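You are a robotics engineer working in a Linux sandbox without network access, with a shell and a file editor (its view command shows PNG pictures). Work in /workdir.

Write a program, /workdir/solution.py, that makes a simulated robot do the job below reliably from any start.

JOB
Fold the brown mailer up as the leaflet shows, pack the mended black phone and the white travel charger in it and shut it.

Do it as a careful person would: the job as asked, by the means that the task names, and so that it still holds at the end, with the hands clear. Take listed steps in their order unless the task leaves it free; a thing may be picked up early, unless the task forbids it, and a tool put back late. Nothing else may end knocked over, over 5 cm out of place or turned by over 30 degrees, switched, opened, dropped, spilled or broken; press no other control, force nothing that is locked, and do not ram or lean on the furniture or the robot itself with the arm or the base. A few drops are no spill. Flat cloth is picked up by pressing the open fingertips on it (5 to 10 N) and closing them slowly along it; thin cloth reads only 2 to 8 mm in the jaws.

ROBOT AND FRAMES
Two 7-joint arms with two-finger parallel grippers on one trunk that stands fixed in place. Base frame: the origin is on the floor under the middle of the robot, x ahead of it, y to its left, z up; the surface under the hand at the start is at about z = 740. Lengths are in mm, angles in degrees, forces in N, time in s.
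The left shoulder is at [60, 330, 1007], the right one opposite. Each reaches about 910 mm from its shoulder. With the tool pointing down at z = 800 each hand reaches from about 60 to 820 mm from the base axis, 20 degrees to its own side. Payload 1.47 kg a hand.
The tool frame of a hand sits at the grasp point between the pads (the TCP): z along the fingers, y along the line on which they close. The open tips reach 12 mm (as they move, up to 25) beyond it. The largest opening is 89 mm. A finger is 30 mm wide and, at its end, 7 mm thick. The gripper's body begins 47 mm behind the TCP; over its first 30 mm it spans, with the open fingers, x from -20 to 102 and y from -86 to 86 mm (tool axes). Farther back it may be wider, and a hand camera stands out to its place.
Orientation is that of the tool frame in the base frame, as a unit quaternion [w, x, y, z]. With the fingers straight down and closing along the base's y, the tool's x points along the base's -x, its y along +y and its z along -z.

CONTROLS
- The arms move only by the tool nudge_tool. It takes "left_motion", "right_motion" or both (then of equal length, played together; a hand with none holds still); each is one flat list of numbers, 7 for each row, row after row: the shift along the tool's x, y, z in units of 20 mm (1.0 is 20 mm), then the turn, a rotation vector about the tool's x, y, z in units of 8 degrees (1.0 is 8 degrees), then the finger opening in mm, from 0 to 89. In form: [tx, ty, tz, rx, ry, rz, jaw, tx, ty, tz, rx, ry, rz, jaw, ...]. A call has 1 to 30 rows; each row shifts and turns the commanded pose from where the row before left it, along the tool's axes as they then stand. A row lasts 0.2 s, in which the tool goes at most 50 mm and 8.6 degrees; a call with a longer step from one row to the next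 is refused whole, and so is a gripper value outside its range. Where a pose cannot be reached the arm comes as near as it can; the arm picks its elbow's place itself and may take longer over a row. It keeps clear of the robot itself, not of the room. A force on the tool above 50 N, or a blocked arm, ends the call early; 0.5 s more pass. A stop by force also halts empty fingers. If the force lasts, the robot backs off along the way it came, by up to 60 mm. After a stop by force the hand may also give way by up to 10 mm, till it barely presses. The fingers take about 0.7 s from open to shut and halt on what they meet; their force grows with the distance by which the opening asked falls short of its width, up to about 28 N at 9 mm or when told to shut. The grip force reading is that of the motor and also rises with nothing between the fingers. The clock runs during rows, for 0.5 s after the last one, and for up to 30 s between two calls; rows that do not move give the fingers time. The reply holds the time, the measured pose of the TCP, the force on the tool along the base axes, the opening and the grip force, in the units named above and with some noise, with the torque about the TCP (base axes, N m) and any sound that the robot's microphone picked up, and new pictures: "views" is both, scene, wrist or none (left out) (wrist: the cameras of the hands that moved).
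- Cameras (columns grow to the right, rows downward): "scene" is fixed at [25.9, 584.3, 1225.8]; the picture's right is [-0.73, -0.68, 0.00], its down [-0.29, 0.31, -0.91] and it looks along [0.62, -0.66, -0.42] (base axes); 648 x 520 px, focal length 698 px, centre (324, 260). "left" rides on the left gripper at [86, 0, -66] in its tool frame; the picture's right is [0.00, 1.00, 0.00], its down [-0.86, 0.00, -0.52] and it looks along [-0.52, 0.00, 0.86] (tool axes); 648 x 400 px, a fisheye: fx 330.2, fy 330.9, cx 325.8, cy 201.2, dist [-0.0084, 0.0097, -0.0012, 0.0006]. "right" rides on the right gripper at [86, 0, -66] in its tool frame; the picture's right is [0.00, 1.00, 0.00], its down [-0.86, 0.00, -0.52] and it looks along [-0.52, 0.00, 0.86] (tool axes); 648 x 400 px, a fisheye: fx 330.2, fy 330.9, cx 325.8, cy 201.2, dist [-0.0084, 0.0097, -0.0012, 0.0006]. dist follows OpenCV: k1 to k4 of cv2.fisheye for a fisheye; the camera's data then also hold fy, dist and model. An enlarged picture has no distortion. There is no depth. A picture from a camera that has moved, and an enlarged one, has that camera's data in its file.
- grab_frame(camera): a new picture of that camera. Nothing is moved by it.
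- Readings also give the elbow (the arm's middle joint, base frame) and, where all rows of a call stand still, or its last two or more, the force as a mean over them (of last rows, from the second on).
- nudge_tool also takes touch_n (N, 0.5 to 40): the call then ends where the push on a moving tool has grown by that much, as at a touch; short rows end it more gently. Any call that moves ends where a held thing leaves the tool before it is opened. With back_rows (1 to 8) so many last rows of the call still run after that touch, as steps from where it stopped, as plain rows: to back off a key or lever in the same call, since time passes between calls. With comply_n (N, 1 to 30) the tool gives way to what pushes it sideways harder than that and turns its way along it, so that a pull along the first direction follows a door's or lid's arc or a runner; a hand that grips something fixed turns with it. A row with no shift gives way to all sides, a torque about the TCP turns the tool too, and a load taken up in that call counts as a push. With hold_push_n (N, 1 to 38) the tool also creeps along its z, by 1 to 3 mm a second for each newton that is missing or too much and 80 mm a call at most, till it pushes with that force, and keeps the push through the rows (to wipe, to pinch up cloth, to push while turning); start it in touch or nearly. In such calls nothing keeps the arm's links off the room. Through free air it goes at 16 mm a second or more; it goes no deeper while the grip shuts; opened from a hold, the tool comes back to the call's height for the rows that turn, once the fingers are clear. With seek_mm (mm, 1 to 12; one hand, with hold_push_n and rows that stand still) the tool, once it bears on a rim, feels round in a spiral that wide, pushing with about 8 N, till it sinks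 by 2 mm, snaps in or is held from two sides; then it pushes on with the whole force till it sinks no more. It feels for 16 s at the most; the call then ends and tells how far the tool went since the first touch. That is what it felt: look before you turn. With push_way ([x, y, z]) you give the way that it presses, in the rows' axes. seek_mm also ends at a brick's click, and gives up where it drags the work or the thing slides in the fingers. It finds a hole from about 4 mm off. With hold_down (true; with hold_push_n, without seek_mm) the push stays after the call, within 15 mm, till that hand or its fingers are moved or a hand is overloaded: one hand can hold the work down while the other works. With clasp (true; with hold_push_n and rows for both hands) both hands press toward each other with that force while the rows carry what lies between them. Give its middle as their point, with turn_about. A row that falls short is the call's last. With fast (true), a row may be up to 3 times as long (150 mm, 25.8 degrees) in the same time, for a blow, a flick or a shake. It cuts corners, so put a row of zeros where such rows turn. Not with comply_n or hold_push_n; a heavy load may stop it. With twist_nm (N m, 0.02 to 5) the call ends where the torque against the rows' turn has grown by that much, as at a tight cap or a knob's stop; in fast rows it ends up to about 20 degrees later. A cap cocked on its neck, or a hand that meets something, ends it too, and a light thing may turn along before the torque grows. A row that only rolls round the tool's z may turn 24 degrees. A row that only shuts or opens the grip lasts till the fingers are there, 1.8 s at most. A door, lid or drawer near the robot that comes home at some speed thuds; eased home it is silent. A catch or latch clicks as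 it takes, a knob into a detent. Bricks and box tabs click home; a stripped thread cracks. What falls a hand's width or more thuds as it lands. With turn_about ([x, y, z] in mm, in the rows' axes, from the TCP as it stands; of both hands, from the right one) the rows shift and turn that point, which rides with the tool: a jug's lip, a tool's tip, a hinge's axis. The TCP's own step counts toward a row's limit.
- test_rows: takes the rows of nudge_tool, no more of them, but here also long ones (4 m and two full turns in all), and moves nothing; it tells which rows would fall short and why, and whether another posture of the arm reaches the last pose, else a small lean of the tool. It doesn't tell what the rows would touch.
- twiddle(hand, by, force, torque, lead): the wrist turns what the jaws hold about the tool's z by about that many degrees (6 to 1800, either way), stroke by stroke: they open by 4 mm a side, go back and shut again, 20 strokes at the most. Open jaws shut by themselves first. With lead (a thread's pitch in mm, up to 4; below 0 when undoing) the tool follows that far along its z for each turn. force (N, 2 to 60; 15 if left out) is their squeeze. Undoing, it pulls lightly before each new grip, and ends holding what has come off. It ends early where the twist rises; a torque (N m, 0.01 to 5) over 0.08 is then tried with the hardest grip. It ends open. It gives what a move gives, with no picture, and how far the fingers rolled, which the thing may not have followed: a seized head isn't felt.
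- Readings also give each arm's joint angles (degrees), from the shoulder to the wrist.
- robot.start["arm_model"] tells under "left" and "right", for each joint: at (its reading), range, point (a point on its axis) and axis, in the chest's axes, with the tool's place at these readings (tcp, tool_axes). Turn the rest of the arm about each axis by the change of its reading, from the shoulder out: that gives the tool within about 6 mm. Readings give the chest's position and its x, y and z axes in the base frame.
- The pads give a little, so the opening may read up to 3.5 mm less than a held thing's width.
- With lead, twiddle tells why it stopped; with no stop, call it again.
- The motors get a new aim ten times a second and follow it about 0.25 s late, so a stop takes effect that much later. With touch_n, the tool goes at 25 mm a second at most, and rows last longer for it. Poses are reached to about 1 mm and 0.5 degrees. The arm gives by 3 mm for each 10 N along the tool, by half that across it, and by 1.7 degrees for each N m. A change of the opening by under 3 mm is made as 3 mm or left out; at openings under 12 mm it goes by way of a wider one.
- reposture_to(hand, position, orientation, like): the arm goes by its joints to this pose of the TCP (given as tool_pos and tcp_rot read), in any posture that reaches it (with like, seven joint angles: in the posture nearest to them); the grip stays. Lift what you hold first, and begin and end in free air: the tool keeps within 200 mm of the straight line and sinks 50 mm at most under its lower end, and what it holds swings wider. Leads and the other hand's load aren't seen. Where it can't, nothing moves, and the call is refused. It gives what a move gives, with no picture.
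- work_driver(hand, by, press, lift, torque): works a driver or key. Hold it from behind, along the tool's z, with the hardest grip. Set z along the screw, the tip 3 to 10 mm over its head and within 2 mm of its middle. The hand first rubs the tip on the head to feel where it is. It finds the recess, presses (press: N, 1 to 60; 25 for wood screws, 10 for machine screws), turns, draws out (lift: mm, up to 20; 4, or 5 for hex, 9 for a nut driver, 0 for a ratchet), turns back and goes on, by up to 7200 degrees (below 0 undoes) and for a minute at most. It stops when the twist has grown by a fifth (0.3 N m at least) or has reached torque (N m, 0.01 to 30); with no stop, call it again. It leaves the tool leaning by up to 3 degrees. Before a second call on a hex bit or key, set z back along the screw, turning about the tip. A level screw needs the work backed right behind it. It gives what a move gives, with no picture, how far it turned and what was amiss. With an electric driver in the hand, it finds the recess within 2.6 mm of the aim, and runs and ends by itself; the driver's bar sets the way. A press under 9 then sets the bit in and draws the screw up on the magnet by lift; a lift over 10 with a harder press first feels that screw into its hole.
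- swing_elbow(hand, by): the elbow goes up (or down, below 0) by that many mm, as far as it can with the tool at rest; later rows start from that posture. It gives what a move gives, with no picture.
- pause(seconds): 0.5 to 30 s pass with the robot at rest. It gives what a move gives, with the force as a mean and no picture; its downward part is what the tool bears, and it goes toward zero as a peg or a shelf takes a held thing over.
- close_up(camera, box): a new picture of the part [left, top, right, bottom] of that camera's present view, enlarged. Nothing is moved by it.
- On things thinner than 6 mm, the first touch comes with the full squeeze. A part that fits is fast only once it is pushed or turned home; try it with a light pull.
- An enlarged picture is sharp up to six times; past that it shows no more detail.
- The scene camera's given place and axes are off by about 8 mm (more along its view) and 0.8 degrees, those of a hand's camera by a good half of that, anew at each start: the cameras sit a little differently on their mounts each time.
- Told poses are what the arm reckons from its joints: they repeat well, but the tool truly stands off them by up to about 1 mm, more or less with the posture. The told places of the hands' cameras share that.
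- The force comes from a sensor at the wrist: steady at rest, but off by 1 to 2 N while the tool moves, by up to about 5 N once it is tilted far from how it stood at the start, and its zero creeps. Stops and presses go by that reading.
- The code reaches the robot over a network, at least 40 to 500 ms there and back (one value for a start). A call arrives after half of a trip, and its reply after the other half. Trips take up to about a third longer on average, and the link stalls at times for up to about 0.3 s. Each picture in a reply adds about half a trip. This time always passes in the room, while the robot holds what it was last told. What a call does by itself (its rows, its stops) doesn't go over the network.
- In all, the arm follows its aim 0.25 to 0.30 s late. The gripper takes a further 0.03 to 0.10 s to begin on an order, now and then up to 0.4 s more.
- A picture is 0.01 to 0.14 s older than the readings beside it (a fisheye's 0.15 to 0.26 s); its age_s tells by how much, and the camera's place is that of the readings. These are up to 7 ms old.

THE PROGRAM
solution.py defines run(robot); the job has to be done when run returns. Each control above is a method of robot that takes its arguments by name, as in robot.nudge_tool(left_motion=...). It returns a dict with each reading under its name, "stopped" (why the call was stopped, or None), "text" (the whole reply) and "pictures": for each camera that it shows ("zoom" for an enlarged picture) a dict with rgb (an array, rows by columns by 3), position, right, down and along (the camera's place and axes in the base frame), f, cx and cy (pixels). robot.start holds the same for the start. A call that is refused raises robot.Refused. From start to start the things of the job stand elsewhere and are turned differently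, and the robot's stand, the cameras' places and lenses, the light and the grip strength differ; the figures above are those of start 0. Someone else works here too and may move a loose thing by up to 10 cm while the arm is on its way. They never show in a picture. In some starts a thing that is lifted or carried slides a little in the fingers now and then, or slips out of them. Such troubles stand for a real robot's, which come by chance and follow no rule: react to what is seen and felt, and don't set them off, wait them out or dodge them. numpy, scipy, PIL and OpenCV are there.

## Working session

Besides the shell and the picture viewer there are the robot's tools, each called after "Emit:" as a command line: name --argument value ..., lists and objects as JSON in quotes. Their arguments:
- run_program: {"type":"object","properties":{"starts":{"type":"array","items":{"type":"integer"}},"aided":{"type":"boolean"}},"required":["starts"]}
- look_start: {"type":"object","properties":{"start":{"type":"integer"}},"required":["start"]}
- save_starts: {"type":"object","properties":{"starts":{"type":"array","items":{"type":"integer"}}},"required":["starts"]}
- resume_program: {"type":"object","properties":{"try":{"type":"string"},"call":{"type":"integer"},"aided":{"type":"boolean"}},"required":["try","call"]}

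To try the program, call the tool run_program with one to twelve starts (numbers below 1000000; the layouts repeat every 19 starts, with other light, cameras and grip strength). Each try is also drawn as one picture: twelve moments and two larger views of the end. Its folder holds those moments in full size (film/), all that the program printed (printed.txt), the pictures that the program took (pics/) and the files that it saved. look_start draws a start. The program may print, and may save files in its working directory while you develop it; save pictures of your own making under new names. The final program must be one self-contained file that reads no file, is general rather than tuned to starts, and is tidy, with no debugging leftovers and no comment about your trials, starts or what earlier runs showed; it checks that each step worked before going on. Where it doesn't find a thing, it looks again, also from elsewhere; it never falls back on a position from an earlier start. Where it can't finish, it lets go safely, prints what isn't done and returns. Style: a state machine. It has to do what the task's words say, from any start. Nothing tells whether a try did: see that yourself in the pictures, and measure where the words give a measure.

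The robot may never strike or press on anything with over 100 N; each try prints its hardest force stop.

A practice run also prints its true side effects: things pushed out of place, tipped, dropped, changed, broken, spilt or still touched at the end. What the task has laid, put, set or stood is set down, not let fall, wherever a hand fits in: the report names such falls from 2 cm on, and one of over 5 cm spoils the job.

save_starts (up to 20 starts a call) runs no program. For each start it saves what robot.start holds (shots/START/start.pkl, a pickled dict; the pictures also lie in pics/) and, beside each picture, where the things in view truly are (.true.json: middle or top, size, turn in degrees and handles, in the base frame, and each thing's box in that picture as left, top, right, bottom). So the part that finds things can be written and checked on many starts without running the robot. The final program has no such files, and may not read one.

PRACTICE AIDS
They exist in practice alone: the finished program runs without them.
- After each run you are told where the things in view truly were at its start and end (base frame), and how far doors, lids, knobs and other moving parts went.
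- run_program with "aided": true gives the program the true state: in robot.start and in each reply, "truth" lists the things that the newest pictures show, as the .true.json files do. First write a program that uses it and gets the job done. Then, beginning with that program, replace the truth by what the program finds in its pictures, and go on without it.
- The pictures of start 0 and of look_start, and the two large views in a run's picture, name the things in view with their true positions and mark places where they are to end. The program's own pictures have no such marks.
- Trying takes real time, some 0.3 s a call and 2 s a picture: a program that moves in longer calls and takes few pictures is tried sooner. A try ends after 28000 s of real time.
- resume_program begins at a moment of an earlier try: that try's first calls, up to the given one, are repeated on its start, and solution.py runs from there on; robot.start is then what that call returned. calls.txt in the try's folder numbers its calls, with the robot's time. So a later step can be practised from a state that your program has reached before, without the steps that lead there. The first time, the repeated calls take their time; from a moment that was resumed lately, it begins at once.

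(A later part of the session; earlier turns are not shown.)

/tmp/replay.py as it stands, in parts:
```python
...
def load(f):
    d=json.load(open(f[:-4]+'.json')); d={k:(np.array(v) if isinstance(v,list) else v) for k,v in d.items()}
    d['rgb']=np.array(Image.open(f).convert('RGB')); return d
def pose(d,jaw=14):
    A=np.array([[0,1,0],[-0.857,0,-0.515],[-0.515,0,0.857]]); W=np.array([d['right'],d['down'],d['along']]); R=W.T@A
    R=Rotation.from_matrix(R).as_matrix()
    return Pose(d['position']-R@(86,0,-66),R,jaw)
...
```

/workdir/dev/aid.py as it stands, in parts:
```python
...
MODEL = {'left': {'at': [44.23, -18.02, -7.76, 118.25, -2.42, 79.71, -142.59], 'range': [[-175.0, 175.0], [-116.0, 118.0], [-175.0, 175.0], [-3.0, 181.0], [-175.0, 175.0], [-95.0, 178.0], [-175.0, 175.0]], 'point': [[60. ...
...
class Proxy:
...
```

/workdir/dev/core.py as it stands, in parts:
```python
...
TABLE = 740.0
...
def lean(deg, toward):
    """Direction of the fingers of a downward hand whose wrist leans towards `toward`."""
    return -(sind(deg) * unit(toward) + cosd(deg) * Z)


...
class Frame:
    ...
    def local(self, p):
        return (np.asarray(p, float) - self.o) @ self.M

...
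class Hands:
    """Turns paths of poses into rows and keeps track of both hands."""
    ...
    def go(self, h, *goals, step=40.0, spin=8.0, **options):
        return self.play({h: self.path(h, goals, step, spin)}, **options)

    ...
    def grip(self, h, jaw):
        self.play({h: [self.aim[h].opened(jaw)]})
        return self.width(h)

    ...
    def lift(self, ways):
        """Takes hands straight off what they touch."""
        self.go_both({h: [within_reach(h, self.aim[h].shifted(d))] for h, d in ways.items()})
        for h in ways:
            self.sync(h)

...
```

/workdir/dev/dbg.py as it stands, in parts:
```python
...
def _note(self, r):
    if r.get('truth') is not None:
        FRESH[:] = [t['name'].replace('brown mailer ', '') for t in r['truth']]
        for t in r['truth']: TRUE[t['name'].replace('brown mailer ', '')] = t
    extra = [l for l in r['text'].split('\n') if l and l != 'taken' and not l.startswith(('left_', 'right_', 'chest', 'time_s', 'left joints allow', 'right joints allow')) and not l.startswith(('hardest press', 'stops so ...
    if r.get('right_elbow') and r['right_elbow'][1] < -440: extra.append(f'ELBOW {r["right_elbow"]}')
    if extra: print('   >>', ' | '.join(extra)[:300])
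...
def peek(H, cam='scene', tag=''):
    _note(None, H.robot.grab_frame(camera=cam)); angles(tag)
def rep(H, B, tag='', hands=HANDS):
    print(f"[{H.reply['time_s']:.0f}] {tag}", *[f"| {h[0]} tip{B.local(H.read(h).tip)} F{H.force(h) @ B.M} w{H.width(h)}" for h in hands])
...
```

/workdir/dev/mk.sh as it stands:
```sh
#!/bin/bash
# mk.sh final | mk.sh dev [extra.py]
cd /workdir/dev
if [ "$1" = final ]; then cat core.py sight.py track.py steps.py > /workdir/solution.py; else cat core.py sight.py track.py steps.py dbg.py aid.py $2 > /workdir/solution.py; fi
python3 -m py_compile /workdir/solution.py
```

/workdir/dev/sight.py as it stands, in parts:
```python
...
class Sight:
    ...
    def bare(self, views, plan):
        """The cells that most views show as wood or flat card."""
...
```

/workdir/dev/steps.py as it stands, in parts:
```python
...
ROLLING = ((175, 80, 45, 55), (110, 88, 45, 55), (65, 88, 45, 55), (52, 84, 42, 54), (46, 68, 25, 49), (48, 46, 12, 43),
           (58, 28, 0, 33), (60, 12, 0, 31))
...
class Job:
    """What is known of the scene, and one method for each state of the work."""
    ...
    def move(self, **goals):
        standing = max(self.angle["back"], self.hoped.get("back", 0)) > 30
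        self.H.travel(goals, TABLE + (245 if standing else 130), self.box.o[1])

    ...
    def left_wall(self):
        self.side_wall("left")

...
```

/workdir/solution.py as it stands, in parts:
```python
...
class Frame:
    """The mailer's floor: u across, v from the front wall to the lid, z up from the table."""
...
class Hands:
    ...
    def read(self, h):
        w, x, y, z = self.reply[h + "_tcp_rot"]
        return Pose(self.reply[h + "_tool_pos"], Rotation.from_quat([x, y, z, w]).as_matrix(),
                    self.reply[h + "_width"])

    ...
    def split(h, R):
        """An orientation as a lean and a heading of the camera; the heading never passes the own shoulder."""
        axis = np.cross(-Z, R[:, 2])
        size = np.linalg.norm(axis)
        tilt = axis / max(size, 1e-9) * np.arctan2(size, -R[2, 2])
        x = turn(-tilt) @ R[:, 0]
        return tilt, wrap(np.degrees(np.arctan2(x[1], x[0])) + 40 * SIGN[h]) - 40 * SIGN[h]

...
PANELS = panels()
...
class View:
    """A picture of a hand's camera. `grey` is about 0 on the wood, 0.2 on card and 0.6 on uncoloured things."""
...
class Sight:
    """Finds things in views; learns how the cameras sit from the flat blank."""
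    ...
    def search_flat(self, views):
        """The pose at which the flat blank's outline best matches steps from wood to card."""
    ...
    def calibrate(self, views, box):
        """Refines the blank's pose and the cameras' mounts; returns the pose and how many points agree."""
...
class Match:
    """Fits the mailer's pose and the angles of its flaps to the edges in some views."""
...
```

```bash
cd /workdir; cat > /tmp/rp6.py <<'E'
import sys,glob,json,pickle,numpy as np
from PIL import Image
exec(open('/workdir/solution.py').read())
exec(open('/tmp/replay.py').read().split("if __name__")[0].split('\n',3)[3])
np.set_printoptions(precision=1,suppress=True,linewidth=200)
P='/workdir/runs/072_start118/pics/'; views=[]
def pair(a,b,ja=14,jb=14):
    da,db=load(P+a+'.png'),load(P+b+'.png'); pa,pb=pose(da,ja),pose(db,jb); return [View(da,'left',pa,pb),View(db,'right',pb,pa)]
for a,b,jaw in (('001_left','002_right',89),('009_left','010_right',14),('016_left','017_right',14)): views+=pair(a,b,jaw,jaw)
S=Sight(); box,count=S.calibrate(views,S.search_flat(views)); print(box.o,box.yaw,count,S.mount)
A=dict.fromkeys(PANELS,0.); A.update({'back':85,'front':82,'lid':-10,'tuck':22,'left back ear':-20,'right back ear':86,'right front ear':86,'left front ear':-10})
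B=Frame((470,31,740),90)
def fit(V,B,A,d):
    b,a,q=Match(S,V).fit(B,[A],d,False); print(b.o,round(b.yaw,2),round(q,3),{k:round(v) for k,v in a.items() if abs(v)>1}); return b,a
B1,A1=fit(pair('210_left','211_right'),B,A,['back','left back ear'])
pr=pose(load(P+'211_right.png'))
for n,up,d in (('217_left',{'front':90},['back']),('238_left',{'left back ear':88,'left front ear':88},['back','left back ear','left front ear']),('268_left',{'left wall':51,'left ridge':44,'left lining':68},['back','left wall','left ridge','left lining'])):
    da=load(P+n+'.png'); A1.update(up); b,A1=fit([View(da,'left',pose(da))],B1,A1,d)
b,A2=fit(pair('275_left','276_right'),B1,A1,['back','front','left wall','left ridge','left lining'])
b,A2=fit(pair('280_left','281_right'),B1,A2,['back','front','left wall','left ridge','left lining'])
pickle.dump((S.mount,(B1.o,B1.yaw),A1),open('/tmp/s118.pkl','wb'))
W=Image.new('RGB',(1500,1000))
for i,(n,c) in enumerate((('238_left',(330,90,530,290)),('268_left',(320,90,520,290)),('275_left',(320,90,520,290)),('276_right',(40,90,240,290)),('280_left',(224,60,564,400)),('281_right',(84,30,424,370)))):
    W.paste(Image.open(P+n+'.png').crop(c).resize((500,500),Image.BICUBIC),(500*(i%3),500*(i//3)))
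W.save('/tmp/m.png')
E
python3 /tmp/rp6.py
```

```text
[488.3  -4.6 740. ] 303.2841025604197 1118 {'left': array([ 7.2, -0. , -3. ,  0.1, -0.1, -0.1]), 'right': array([ 9. ,  1.6, -9.7,  0.1,  0.2,  0. ])}
[469.3  32.2 740. ] 89.76 0.148 {'back': 87, 'front': 80, 'lid': -8, 'tuck': 24, 'left back ear': -22, 'left front ear': -1, 'right back ear': 83, 'right front ear': 88}
[470.8  32.9 740. ] 90.0 0.066 {'back': 85, 'front': 89, 'lid': -8, 'tuck': 22, 'left back ear': -24, 'left front ear': -1, 'right back ear': 96, 'right front ear': 79}
[470.5  32.2 740. ] 90.48 0.071 {'back': 85, 'front': 89, 'lid': -8, 'tuck': 25, 'left back ear': 87, 'left front ear': 86, 'right back ear': 94, 'right front ear': 80}
[470.   30.3 740. ] 89.94 0.059 {'back': 82, 'front': 89, 'lid': -8, 'tuck': 24, 'left back ear': 87, 'left front ear': 86, 'left wall': 51, 'left ridge': 38, 'left lining': 69, 'right back ear': 94, 'right front ear': 78}
[469.3  31.  740. ] 89.76 0.147 {'back': 82, 'front': 79, 'lid': -8, 'tuck': 24, 'left back ear': 87, 'left front ear': 86, 'left wall': 52, 'left ridge': 38, 'left lining': 69, 'right back ear': 85, 'right front ear': 88}
[469.3  30.7 740. ] 90.0 0.158 {'back': 82, 'front': 79, 'lid': -8, 'tuck': 24, 'left back ear': 87, 'left front ear': 86, 'left wall': 52, 'left ridge': 38, 'left lining': 70, 'right back ear': 84, 'right front ear': 89}
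```

View /tmp/m.png

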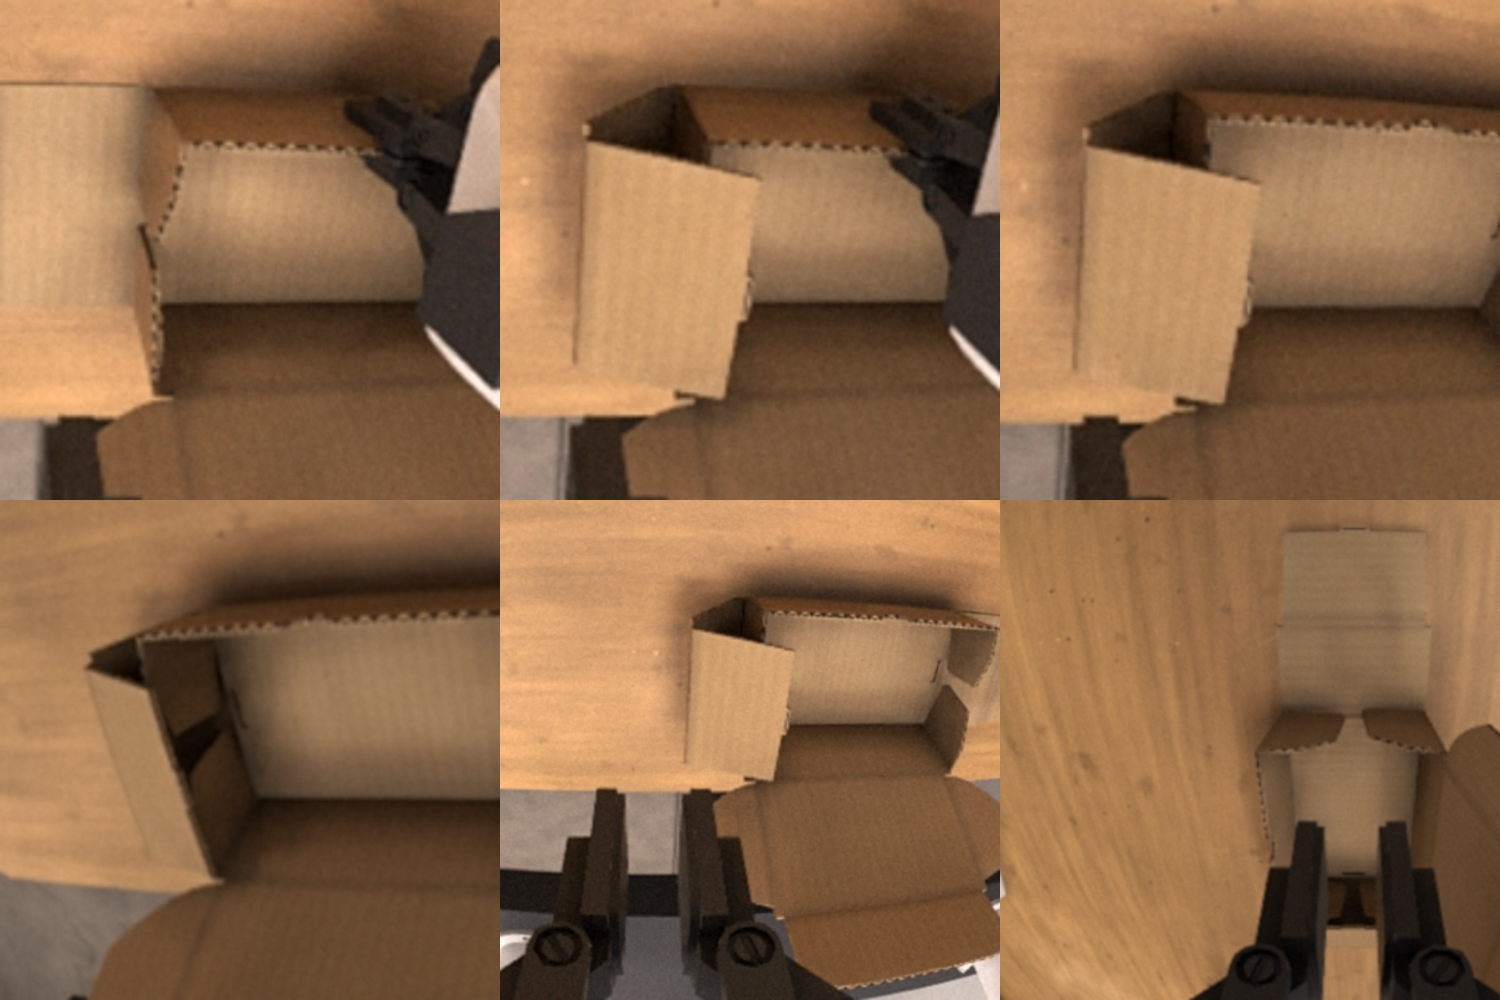

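```bash
cd /workdir/dev; python3 - <<'E' > /tmp/x118a.py
import pickle
m,(o,y),A=pickle.load(open('/tmp/s118.pkl','rb'))
A.update({'left wall':0,'left ridge':0,'left lining':0,'back':85})
print(f'''
def resumed(robot):
    robot.start["arm_model"] = MODEL; robot.start.setdefault("chest position", [0, 0, 1007])
    _note(None, robot.start); J = Job(Proxy(robot))
    J.box = Frame({[float(x) for x in o]}, {float(y)}); J.angle = { {k:float(v) for k,v in A.items()} }
    J.edge = 300.; J.holder, J.holds = "right", "wall"; J.H.aim["right"].jaw = 0.
    J.sight.mount = {{h: np.array(m) for h, m in { {h:[float(x) for x in v] for h,v in m.items()} }.items()}}
    J.bare = np.ones(J.plan.shape, bool); J.bare[:50] = False
    J.things = {{"phone": (Frame((573, -324, TABLE), 211), 48), "charger": (Frame((630, 342, TABLE), -30), 38)}}
    return J
''')
E
cat /tmp/x118a.py - > /tmp/x118.py <<'E'
def run(robot):
    J = resumed(robot); H = J.H; S = J.box
    peek(H, 'scene', 'start'); rep(H, S, 'start'); print(H.read('right').R.round(2), S.local(H.read('right').p))
    play = Hands.play
    def traced(self, paths, **o):
        r = play(self, paths, **o)
        rep(H, S, f'play{len(list(paths.values())[0])}'); print('      ', self.reply['text'].count('click'), 'clicks', self.reply['left_grasp_force'])
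        if S.local(H.read('left').tip)[0] < 120: peek(H, 'scene')
        return r
    Hands.play = traced
    J.left_wall()
    Hands.play = play
    print('--- again, row by row')
    h = 'left'
    def inner(u, z, tilt, jaw):
        return S.pose((u, 0, z), lean(tilt, X), -Y, jaw, side=-X, by=jaw / 2)
    J.move(left=inner(215, 110, 35, 0))
    H.go(h, inner(*ROLLING[0]))
    for row in ROLLING:
        H.go(h, inner(*row), step=10); rep(H, S, str(row)); peek(H, 'scene'); peek(H, 'right')
    for u in (64, 68, 72, 76, 80, 84):
        H.go(h, *[inner(u, 11, 0, 88 - u)] * 2); rep(H, S, str(u)); peek(H, 'scene'); peek(H, 'right')
    peek(H, 'left')
    H.grip(h, 24); rep(H, S, 'open'); peek(H, 'scene')
    H.lift({h: 66 * Z}); rep(H, S, 'up'); peek(H, 'scene')
E
./mk.sh dev /tmp/x118.py
```

```text
(no output)
```

Emit:
resume_program --try "072_start118" --call 199 --aided true

```text
start 118: the program ran to its end; ended at 518 s after 89 calls; force stops 0; side effects: parcel front is still touched; picture: runs/073_start118/film.png
truly, at the start (base frame, mm): brown mailer middle [489.0, -5.0, 741.0], turned -57.0 degrees; mended black phone middle [558.0, -297.0, 748.0], turned 122.0 degrees; brown mailer inside top [492.0, -3.0, 743.0], turned -57.0 degrees; white travel charger middle [605.0, 311.0, 751.0], turned -120.0 degrees; brown mailer left back ear middle [497.0, 129.0, 741.0], turned to 0.0 degrees (shut 90.0, open 0.0); brown mailer left lid wing middle [570.0, 167.0, 741.0], turned to 0.0 degrees (shut 90.0, open 0.0); brown mailer left inner wall middle [387.0, 150.0, 741.0], turned to -0.0 degrees (shut 90.0, open 0.0); brown mailer left wall top middle [405.0, 123.0, 741.0], turned to -0.0 degrees (shut 90.0, open 0.0); brown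 mailer left outer wall middle [423.0, 94.0, 741.0], turned to -0.0 degrees (shut 90.0, open 0.0); brown mailer right front ear middle [481.0, -139.0, 741.0], turned to -0.0 degrees (shut 90.0, open 0.0); brown mailer front wall middle [421.0, -50.0, 741.0], turned to 0.0 degrees (shut 90.0, open 0.0); brown mailer right outer wall middle [554.0, -105.0, 741.0], turned to -0.0 degrees (shut 90.0, open 0.0); brown mailer right wall top middle [573.0, -133.0, 741.0], turned to -0.0 degrees (shut 90.0, open 0.0); brown mailer lid middle [625.0, 84.0, 741.0], turned to -0.0 degrees (shut 90.0, open 0.0); brown mailer back wall middle [557.0, 40.0, 741.0], turned to -0.0 degrees (shut 90.0, open 0.0); brown mailer right inner wall middle [591.0, -160.0, 741.0], turned to -0.0 degrees (shut 90.0, open 0.0)
truly, at the end (base frame, mm): brown mailer middle [470.0, 31.0, 742.0], turned 90.0 degrees; mended black phone middle [573.0, -324.0, 748.0], turned 121.0 degrees; brown mailer inside top [466.0, 31.0, 743.0], turned 90.0 degrees; white travel charger middle [630.0, 342.0, 751.0], turned -120.0 degrees; brown mailer front wall middle [521.0, 31.0, 772.0], turned to 90.0 degrees (shut 90.0, open 0.0); brown mailer right inner wall middle [470.0, 128.0, 805.0], turned to 65.5 degrees (shut 90.0, open 0.0); brown mailer right wall top middle [470.0, 157.0, 793.0], turned to 45.9 degrees (shut 90.0, open 0.0); brown mailer right lid wing middle [397.0, 130.0, 850.0], turned to 0.8 degrees (shut 90.0, open 0.0); brown mailer right back ear middle [437.0, 117.0, 773.0], turned to 86.2 degrees (shut 90.0, open 0.0); brown mailer right front ear middle [499.0, 117.0, 771.0], turned to 86.4 degrees (shut 90.0, open 0.0); brown mailer right outer wall middle [470.0, 138.0, 766.0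], turned to 51.6 degrees (shut 90.0, open 0.0); brown mailer left front ear middle [499.0, -55.0, 771.0], turned to 87.9 degrees (shut 90.0, open 0.0); brown mailer back wall middle [414.0, 31.0, 772.0], turned to 82.3 degrees (shut 90.0, open 0.0); brown mailer lid middle [397.0, 31.0, 850.0], turned to -8.3 degrees (shut 90.0, open 0.0); brown mailer left back ear middle [437.0, -56.0, 773.0], turned to 84.1 degrees (shut 90.0, open 0.0); brown mailer left outer wall middle [470.0, -88.0, 742.0], turned to 0.2 degrees (shut 90.0, open 0.0)
truly, parts that move: brown mailer left back ear turns from 90 (shut) to 0 (open) degrees: 0 at the start, -45.3 to 148 on the way, 84.1 at the end; brown mailer left lid wing turns from 90 (shut) to 0 (open) degrees: 0 at the start, 0 to 0.8 on the way, 0.8 at the end; brown mailer left inner wall turns from 90 (shut) to 0 (open) degrees: -0 at the start, -0 to -0 on the way, -0 at the end; brown mailer left wall top turns from 90 (shut) to 0 (open) degrees: -0 at the start, -0 to -0 on the way, -0 at the end; brown mailer left outer wall turns from 90 (shut) to 0 (open) degrees: -0 at the start, -0 to 0.6 on the way, 0.2 at the end; brown mailer right front ear turns from 90 (shut) to 0 (open) degrees: -0 at the start, -9.2 to 151.2 on the way, 86.4 at the end; brown mailer front wall turns from 90 (shut) to 0 (open) degrees: 0 at the start, 0 to 138.5 on the way, 90 at the end; brown mailer right outer wall turns from 90 (shut) to 0 (open) degrees: -0 at the start, -0 to 90.4 on the way, 51.6 at the end
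p[72.3  0.5 66.4] F[ 1.3 -0.1  0.6] w55.6 | r tip[ -0.3 -51.5  26.9] F[-1.1 -0.   0.7] w2.7
     box [470.0, 31.0, 742.0] 90.0 0 row=83
     box [470.0, 31.0, 742.0] 90.0 0 
[495] (46, 68, 25, 49) | l tip[68.4  1.  57.3] F[1.3 0.2 0.2] w48.9 | r tip[ -0.2 -51.8  27.2] F[-0.9 -0.4  0.8] w2.7
     box [470.0, 31.0, 742.0] 90.0 0 rbe=89 row=87
     box [470.0, 31.0, 742.0] 90.0 0 
[498] (48, 46, 12, 43) | l tip[69.   1.1 41.4] F[ 1.6 -1.   1.5] w43.2 | r tip[ -0.1 -51.4  26.8] F[-0.6  0.3  0.6] w2.7
     box [470.0, 31.0, 742.0] 90.0 0 riw=71 rwt=52
     box [470.0, 31.0, 742.0] 90.0 0 
[500] (58, 28, 0, 33) | l tip[74.8  0.9 27.4] F[0.8 1.2 1.5] w33.2 | r tip[ -0.  -51.9  26.9] F[-0.1 -1.1  0.3] w2.7
     box [470.0, 31.0, 742.0] 90.0 0 riw=85 rwt=64
     box [470.0, 31.0, 742.0] 90.0 0 
[502] (60, 12, 0, 31) | l tip[75.5  0.8 12.2] F[-0.2 -0.2  0.8] w30.5 | r tip[  0.3 -51.2  26.9] F[ 0.4 -0.2  0.3] w2.7
     box [470.0, 32.0, 742.0] 90.0 0 riw=91 rwt=68
     box [470.0, 32.0, 742.0] 90.0 0 
[504] 64 | l tip[76.8  0.1 10.8] F[2.3 0.5 3.3] w22.4 | r tip[ -1. -52.  27.] F[-2.3 -1.1  0.7] w2.7
     box [470.0, 30.0, 742.0] 90.0 0 riw=97 row=90
     box [470.0, 30.0, 742.0] 90.0 0 
[506] 68 | l tip[78.3  0.4 11. ] F[2.1 0.6 1.3] w19.2 | r tip[ -0.9 -51.8  27. ] F[-2.6 -0.9  0.7] w2.7
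     box [470.0, 30.0, 742.0] 90.0 0 riw=100
     box [470.0, 30.0, 742.0] 90.0 0 
[508] 72 | l tip[80.6  0.5 10.9] F[2.9 0.3 0.8] w14.9 | r tip[ -0.9 -51.8  27. ] F[-2.6 -0.8  0.6] w2.7
     box [470.0, 30.0, 742.0] 90.0 0 riw=104 rwt=70
     box [470.0, 30.0, 742.0] 90.0 0 
[510] 76 | l tip[82.3  0.6 10.9] F[2.5 0.7 0.8] w11.6 | r tip[ -0.7 -51.7  27. ] F[-2.2 -0.9  0.4] w2.7
     box [470.0, 30.0, 742.0] 90.0 0 riw=108
     box [470.0, 30.0, 742.0] 90.0 0 
[512] 80 | l tip[83.8  0.7 11. ] F[1.9 0.7 1. ] w9.2 | r tip[ -0.5 -51.9  27. ] F[-1.6 -0.9  0.3] w2.7
     box [470.0, 31.0, 742.0] 90.0 0 riw=111
     box [470.0, 31.0, 742.0] 90.0 0 
[514] 84 | l tip[85.3  0.4 11.1] F[-1.4  0.6  0.9] w9.2 | r tip[  0.5 -51.2  27.2] F[ 1.6 -0.6  0.1] w2.7
     box [470.0, 32.0, 742.0] 90.0 0 
     box [470.0, 32.0, 742.0] 90.0 0 
     box [470.0, 32.0, 742.0] 90.0 0 
[516] open | l tip[86.2  0.3 11.1] F[-0.9  0.1  1.4] w24.3 | r tip[ -0.3 -52.   27. ] F[ 1.1 -0.3  0.5] w3.2
     box [470.0, 31.0, 742.0] 90.0 0 riw=104
[518] up | l tip[86.5  0.5 76.4] F[0.4 0.2 0.8] w24.3 | r tip[ -0.7 -52.   27.1] F[ 0.  -0.6  0.7] w2.7
     box [470.0, 31.0, 742.0] 90.0 0 rbe=86 rfe=86 riw=66 row=52 rwt=46
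```

```bash
cd /workdir/runs/073_start118; cut -c1-170 printed.txt; ls pics | tr '\n' ' '
```

```text
    start box [470.0, 31.0, 742.0] 90.0 0 bw=86 fw=90 lbe=84 lfe=88 lid=-8 rbe=86 rfe=86
[416] start | l tip[149.5 -60.2 225. ] F[-0.1  0.3  0.7] w14.0 | r tip[ -0.3 -51.8  26.9] F[-0.1 -0.3  0.2] w2.7
[[-0.  -1.  -0. ]
 [-1.   0.   0.2]
 [-0.2  0.  -1. ]] [ -5.4 -51.9  50.9]
[419] play8 | l tip[202.7 -25.2  43. ] F[ 0.4 -0.2  0.7] w40.0 | r tip[ -0.1 -51.7  26.9] F[-0.1 -0.3  0.4] w2.7
       0 clicks 0.1
[420] play1 | l tip[201.5 -25.1   9.9] F[ 0.3 -0.5  0.6] w40.0 | r tip[ -0.1 -51.6  26.9] F[-0.1 -0.4  0.2] w2.7
       0 clicks 0.1
[421] play1 | l tip[201.7 -24.8   9.9] F[ 0.2 -0.1  0.5] w40.0 | r tip[ -0.1 -51.6  26.9] F[ 0.  -0.3  0.3] w2.7
       0 clicks 0.0
[422] play7 | l tip[202.5 -25.2   3.9] F[-0.2  0.1  1.5] w40.0 | r tip[ -0.1 -51.7  26.9] F[ 0.  -0.4  0.3] w2.7
       0 clicks 0.1
[424] play3 | l tip[202.5 -25.2   3.8] F[-0.3  0.5  2.9] w40.0 | r tip[ -0.2 -51.6  26.9] F[ 0.  -0.3  0.3] w2.7
       0 clicks 0.1
[425] play4 | l tip[195.9 -25.6   3.8] F[1.8 0.4 3.6] w40.5 | r tip[ -0.1 -51.7  26.9] F[-0.1 -0.1  0.4] w2.7
       0 clicks 1.8
[427] play2 | l tip[193.9 -25.5   3.8] F[2.2 0.4 3.9] w40.5 | r tip[ -0.2 -51.7  26.9] F[-0.2 -0.4  0.1] w2.7
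       0 clicks 1.1
[428] play2 | l tip[192.1 -25.7   3.6] F[4.7 0.  3.9] w40.8 | r tip[ -1.7 -52.   27. ] F[-2.6 -0.3  0.7] w2.7
       0 clicks 3.0
[429] play1 | l tip[191.4 -25.6   3.7] F[5.8 0.1 3.9] w41.3 | r tip[ -2.2 -52.2  27. ] F[-3.5 -0.2  1.1] w2.7
       0 clicks 3.1
[430] play1 | l tip[190.8 -25.8   3.7] F[6.8 0.1 4.2] w41.3 | r tip[ -2.9 -52.3  27. ] F[-4.3 -0.1  1.3] w3.2
       0 clicks 3.8
[431] play1 | l tip[190.4 -25.9   3.7] F[7.  0.2 4.4] w41.3 | r tip[ -3.1 -52.4  27. ] F[-4.5 -0.1  1.5] w3.2
       0 clicks 3.5
[433] play8 | l tip[183.7 -25.4  27.8] F[7.8 0.2 2.6] w41.3 | r tip[ -4.  -52.7  27. ] F[-6.2  0.1  2. ] w3.2
       0 clicks 4.2
[436] play9 | l tip[165.2 -25.8  52. ] F[6.  1.4 5.9] w41.3 | r tip[ -4.2 -52.6  27. ] F[-6.2  0.2  1.9] w3.2
       0 clicks 3.4
[437] play2 | l tip[201.1 -25.3  57.3] F[0.1 0.  1. ] w40.0 | r tip[ -0.1 -51.7  27. ] F[ 0.  -0.1  0.2] w2.7
       0 clicks 0.1
[439] play8 | l tip[191.3   0.6  16.2] F[0.7 0.1 0.7] w40.0 | r tip[ -0.5 -51.7  26.8] F[-0.5 -0.1  0.2] w2.7
       0 clicks 0.0
[443] play13 | l tip[ 35.3  -0.  115.1] F[ 0.5 -0.2  1.8] w40.0 | r tip[ -0.  -51.5  26.8] F[-0.2  0.2  1.8] w2.7
       0 clicks 0.1
     box [470.0, 31.0, 742.0] 90.0 0 bw=83 rbe=89 rfe=89 riw=35 row=89 rwt=11 tf=22
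[447] play11 | l tip[214.9  -0.7 126. ] F[-0.2 -0.   0.8] w0.0 | r tip[ -0.2 -51.7  26.9] F[ 0.4 -0.4  0.3] w2.7
       0 clicks 22.9
[455] play34 | l tip[159.8  -0.   60.2] F[-0.1 -0.   0.9] w0.0 | r tip[ -0.2 -51.7  26.9] F[ 0.  -0.6  0.4] w2.7
       0 clicks 23.2
[456] play2 | l tip[194.1  -0.2  61.8] F[-0.1  0.4  0.8] w54.8 | r tip[ -0.2 -51.6  26.9] F[ 0.  -0.6  0.3] w2.7
       0 clicks 0.1
[462] play24 | l tip[74.3  0.3 12.6] F[-0.9  0.4  1. ] w32.4 | r tip[  0.4 -51.6  26.9] F[ 1.1 -0.5  0.2] w2.7
       0 clicks 1.2
     box [470.0, 32.0, 742.0] 90.0 0 riw=72 rwt=85
[465] play8 | l tip[84.6  0.2 12.7] F[-0.8  1.4  3.1] w9.2 | r tip[  0.1 -51.7  27. ] F[-0.4 -1.4  0.3] w2.7
       0 clicks 19.1
     box [470.0, 31.0, 742.0] 90.0 0 riw=111 rwt=69
[467] play1 | l tip[85.6  0.2 11.5] F[-0.3  0.6  1.5] w24.3 | r tip[ -0.2 -51.6  26.9] F[ 0.4 -0.5  0.6] w2.7
       0 clicks 0.1
     box [470.0, 31.0, 742.0] 90.0 0 riw=108
[468] play2 | l tip[85.4  0.2 77.9] F[0.2 0.  0.7] w24.3 | r tip[ -0.2 -51.7  26.9] F[ 0.1 -0.6  0.5] w2.7
       0 clicks 0.0
     box [470.0, 31.0, 742.0] 90.0 0 
[470] play2 | l tip[83.9  0.1 69.7] F[0.4 0.1 1. ] w0.0 | r tip[ -0.1 -51.7  26.9] F[ 0.1 -0.5  0.5] w2.7
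       0 clicks 20.9
     box [470.0, 31.0, 742.0] 90.0 0 
[472] play8 | l tip[83.4 -0.4 66.4] F[1.5 1.2 3.8] w0.0 | r tip[ -0.3 -51.7  26.8] F[-0.3 -0.6  0.3] w2.7
       0 clicks 20.5
     box [470.0, 31.0, 742.0] 90.0 0 riw=63 rwt=62
[474] play2 | l tip[114.2 -20.2 105. ] F[0.3 0.1 0.5] w0.0 | r tip[  0.1 -51.5  26.9] F[ 0.2 -0.2  0.3] w2.7
       0 clicks 20.5
     box [470.0, 31.0, 742.0] 90.0 0 rbe=86 rfe=86 row=52 rwt=46
[476] play7 | l tip[149.6 -59.2 225.2] F[0.5 0.1 0.9] w14.0 | r tip[ -0.1 -51.7  26.9] F[ 0.  -0.3  0.4] w2.7
       0 clicks 0.1
416 left_wall: slid-3.2 | L0q12 lw=54 lr=85(46) ll=0(63)
--- again, row by row
[486] (175, 80, 45, 55) | l tip[195.1   0.9  61.1] F[0.4 0.3 0.9] w55.1 | r tip[ -0.1 -51.7  26.9] F[ 0.1 -0.3  0.6] w2.7
     box [470.0, 31.0, 742.0] 90.0 0 
     box [470.0, 31.0, 742.0] 90.0 0 
[488] (110, 88, 45, 55) | l tip[129.    1.1  68.1] F[-0.   0.3  1. ] w55.1 | r tip[ -0.1 -51.7  26.9] F[ 0.  -0.3  0.4] w2.7
     box [470.0, 31.0, 742.0] 90.0 0 
     box [470.0, 31.0, 742.0] 90.0 0 
[491] (65, 88, 45, 55) | l tip[85.2  0.2 69.5] F[1.5 0.3 3. ] w55.9 | r tip[ -1.3 -52.1  27.2] F[-1.9 -1.1  0.6] w2.7
     box [470.0, 31.0, 742.0] 90.0 0 rfe=88 row=76
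     box [470.0, 31.0, 742.0] 90.0 0 row=72
[493] (52, 84, 42, 54) | l tip[72.3  0.5 66.4] F[ 1.3 -0.1  0.6] w55.6 | r tip[ -0.3 -51.5  26.9] F[-1.1 -0.   0.7] w2.7
     box [470.0, 31.0, 742.0] 90.0 0 row=83
     box [470.0, 31.0, 742.0] 90.0 0 
[495] (46, 68, 25, 49) | l tip[68.4  1.  57.3] F[1.3 0.2 0.2] w48.9 | r tip[ -0.2 -51.8  27.2] F[-0.9 -0.4  0.8] w2.7
     box [470.0, 31.0, 742.0] 90.0 0 rbe=89 row=87
     box [470.0, 31.0, 742.0] 90.0 0 
[498] (48, 46, 12, 43) | l tip[69.   1.1 41.4] F[ 1.6 -1.   1.5] w43.2 | r tip[ -0.1 -51.4  26.8] F[-0.6  0.3  0.6] w2.7
     box [470.0, 31.0, 742.0] 90.0 0 riw=71 rwt=52
     box [470.0, 31.0, 742.0] 90.0 0 
[500] (58, 28, 0, 33) | l tip[74.8  0.9 27.4] F[0.8 1.2 1.5] w33.2 | r tip[ -0.  -51.9  26.9] F[-0.1 -1.1  0.3] w2.7
     box [470.0, 31.0, 742.0] 90.0 0 riw=85 rwt=64
     box [470.0, 31.0, 742.0] 90.0 0 
[502] (60, 12, 0, 31) | l tip[75.5  0.8 12.2] F[-0.2 -0.2  0.8] w30.5 | r tip[  0.3 -51.2  26.9] F[ 0.4 -0.2  0.3] w2.7
     box [470.0, 32.0, 742.0] 90.0 0 riw=91 rwt=68
     box [470.0, 32.0, 742.0] 90.0 0 
[504] 64 | l tip[76.8  0.1 10.8] F[2.3 0.5 3.3] w22.4 | r tip[ -1. -52.  27.] F[-2.3 -1.1  0.7] w2.7
     box [470.0, 30.0, 742.0] 90.0 0 riw=97 row=90
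     box [470.0, 30.0, 742.0] 90.0 0 
[506] 68 | l tip[78.3  0.4 11. ] F[2.1 0.6 1.3] w19.2 | r tip[ -0.9 -51.8  27. ] F[-2.6 -0.9  0.7] w2.7
     box [470.0, 30.0, 742.0] 90.0 0 riw=100
     box [470.0, 30.0, 742.0] 90.0 0 
[508] 72 | l tip[80.6  0.5 10.9] F[2.9 0.3 0.8] w14.9 | r tip[ -0.9 -51.8  27. ] F[-2.6 -0.8  0.6] w2.7
     box [470.0, 30.0, 742.0] 90.0 0 riw=104 rwt=70
     box [470.0, 30.0, 742.0] 90.0 0 
[510] 76 | l tip[82.3  0.6 10.9] F[2.5 0.7 0.8] w11.6 | r tip[ -0.7 -51.7  27. ] F[-2.2 -0.9  0.4] w2.7
     box [470.0, 30.0, 742.0] 90.0 0 riw=108
     box [470.0, 30.0, 742.0] 90.0 0 
[512] 80 | l tip[83.8  0.7 11. ] F[1.9 0.7 1. ] w9.2 | r tip[ -0.5 -51.9  27. ] F[-1.6 -0.9  0.3] w2.7
     box [470.0, 31.0, 742.0] 90.0 0 riw=111
     box [470.0, 31.0, 742.0] 90.0 0 
[514] 84 | l tip[85.3  0.4 11.1] F[-1.4  0.6  0.9] w9.2 | r tip[  0.5 -51.2  27.2] F[ 1.6 -0.6  0.1] w2.7
     box [470.0, 32.0, 742.0] 90.0 0 
     box [470.0, 32.0, 742.0] 90.0 0 
     box [470.0, 32.0, 742.0] 90.0 0 
[516] open | l tip[86.2  0.3 11.1] F[-0.9  0.1  1.4] w24.3 | r tip[ -0.3 -52.   27. ] F[ 1.1 -0.3  0.5] w3.2
     box [470.0, 31.0, 742.0] 90.0 0 riw=104
[518] up | l tip[86.5  0.5 76.4] F[0.4 0.2 0.8] w24.3 | r tip[ -0.7 -52.   27.1] F[ 0.  -0.6  0.7] w2.7
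     box [470.0, 31.0, 742.0] 90.0 0 rbe=86 rfe=86 riw=66 row=52 rwt=46
239_left.json 239_left.png 240_scene.json 240_scene.png 258_scene.json 258_scene.png 264_scene.json 264_scene.png 266_scene.json 266_scene.png 268_scene.json 268_scene.png 270_scene.json 270_scene.png 272_scene.json 272_scene.png 274_scene.json 274_scene.png 276_scene.json 276_scene.png 278_left.json 278_left.png 284_scene.json 284_scene.png 285_right.json 285_right.png 287_scene.json 287_scene.png 288_right.json 288_right.png 290_scene.json 290_scene.png 291_right.json 291_right.png 293_scene.json 293_scene.png 294_right.json 294_right.png 296_scene.json 296_scene.png 297_right.json 297_right.png 299_scene.json 299_scene.png 300_right.json 300_right.png 302_scene.json 302_scene.png 303_right.json 303_right.png 305_scene.json 305_scene.png 306_right.json 306_right.png 308_scene.json 308_scene.png 309_right.json 309_right.png 311_scene.json 311_scene.png 312_right.json 312_right.png 314_scene.json 314_scene.png 315_right.json 315_right.png 317_scene.json 317_scene.png 318_right.json 318_right.png 320_scene.json 320_scene.png 321_right.json 321_right.png 323_scene.json 323_scene.png 324_right.json 324_right.png 325_left.json 325_left.png 327_scene.json 327_scene.png 329_scene.json 329_scene.png 
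```

```bash
cd /workdir/runs; grep -h -i -B1 -A1 'click' 070_start78/printed.txt 070_start81/printed.txt | cut -c1-200 | head -40; echo; grep -l -i click */printed.txt | tr '\n' ' ' | cut -c1-1500; echo; grep -h '_wall:' 0[67]*/printed.txt | grep -E 'left_wall|right_wall' | cut -c1-110 | awk '{print $2,$NF}' | sort | uniq -c | sort -rn | head -30
```

```text
458 left_ears: L17q16 | L18q20 | L19q17 lbe=86 lfe=89
   >> heard: click
539 left_wall: slid-2.3 | L20q13 lw=90
   >> stopped in row 24 (right hand): the held thing left the tool; the commanded pose is now the measured one
   >> heard: click
601 right_wall: L21q11 | L22q16 | slid0.7 | L23q11 rw=90
--
   >> stopped in row 24 (left hand): the held thing left the tool; the commanded pose is now the measured one
   >> heard: click
428 left_wall: slid-3.4 | L14q15 lw=90
   >> stopped in row 24 (right hand): the held thing left the tool; the commanded pose is now the measured one
   >> heard: click
488 right_wall: L15q14 | L16q14 | slid-0.4 | L17q12 rw=90

033_start11/printed.txt 034_start11/printed.txt 037_start12/printed.txt 037_start6/printed.txt 037_start8/printed.txt 039_start11/printed.txt 039_start3/printed.txt 041_start21/printed.txt 041_start26/printed.txt 041_start33/printed.txt 041_start36/printed.txt 050_start22/printed.txt 050_start24/printed.txt 050_start31/printed.txt 050_start32/printed.txt 050_start34/printed.txt 050_start55/printed.txt 055_start22/printed.txt 057_start22/printed.txt 058_start20/printed.txt 058_start23/printed.txt 058_start27/printed.txt 058_start29/printed.txt 058_start37/printed.txt 058_start41/printed.txt 060_start38/printed.txt 060_start40/printed.txt 060_start43/printed.txt 060_start44/printed.txt 060_start45/printed.txt 060_start47/printed.txt 060_start50/printed.txt 060_start51/printed.txt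 060_start52/printed.txt 060_start53/printed.txt 060_start54/printed.txt 060_start74/printed.txt 066_start49/printed.txt 066_start57/printed.txt 066_start58/printed.txt 066_start60/printed.txt 066_start61/printed.txt 066_start64/printed.txt 066_start65/printed.txt 066_start66/printed.txt 066_start67/printed.txt 066_start71/printed.txt 066_start73/printed.txt 066_start75/printed.txt 070_start78/printed.txt 070_start79/printed.txt 070_start81/printed.txt 070_start82/printed.txt 070_start83/printed.txt 070_start85/printed.txt 070_start88/printed.txt 070_start89/printed.txt 070_start90/printed.txt 070_start91/printed.txt 070_start92/printed.txt 070_start93/printed.txt 073_start118/printed.txt 

     36 right_wall: rw=90
     36 left_wall: lw=90
      1 left_wall: ll=0(63)
```

```bash
cd /workdir/runs/073_start118; python3 - <<'E'
from PIL import Image
n=['303_right','312_right','321_right','324_right']
W=Image.new('RGB',(648*2,400*3))
for i,k in enumerate(n): W.paste(Image.open(f'pics/{k}.png'),(648*(i%2),400*(i//2)))
W.paste(Image.open('pics/325_left.png'),(0,800)); W.paste(Image.open('pics/270_scene.png').crop((300,250,540,400)).resize((640,400),Image.BICUBIC),(648,800))
W.save('/tmp/m.png')
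E
```

```text
(no output)
```

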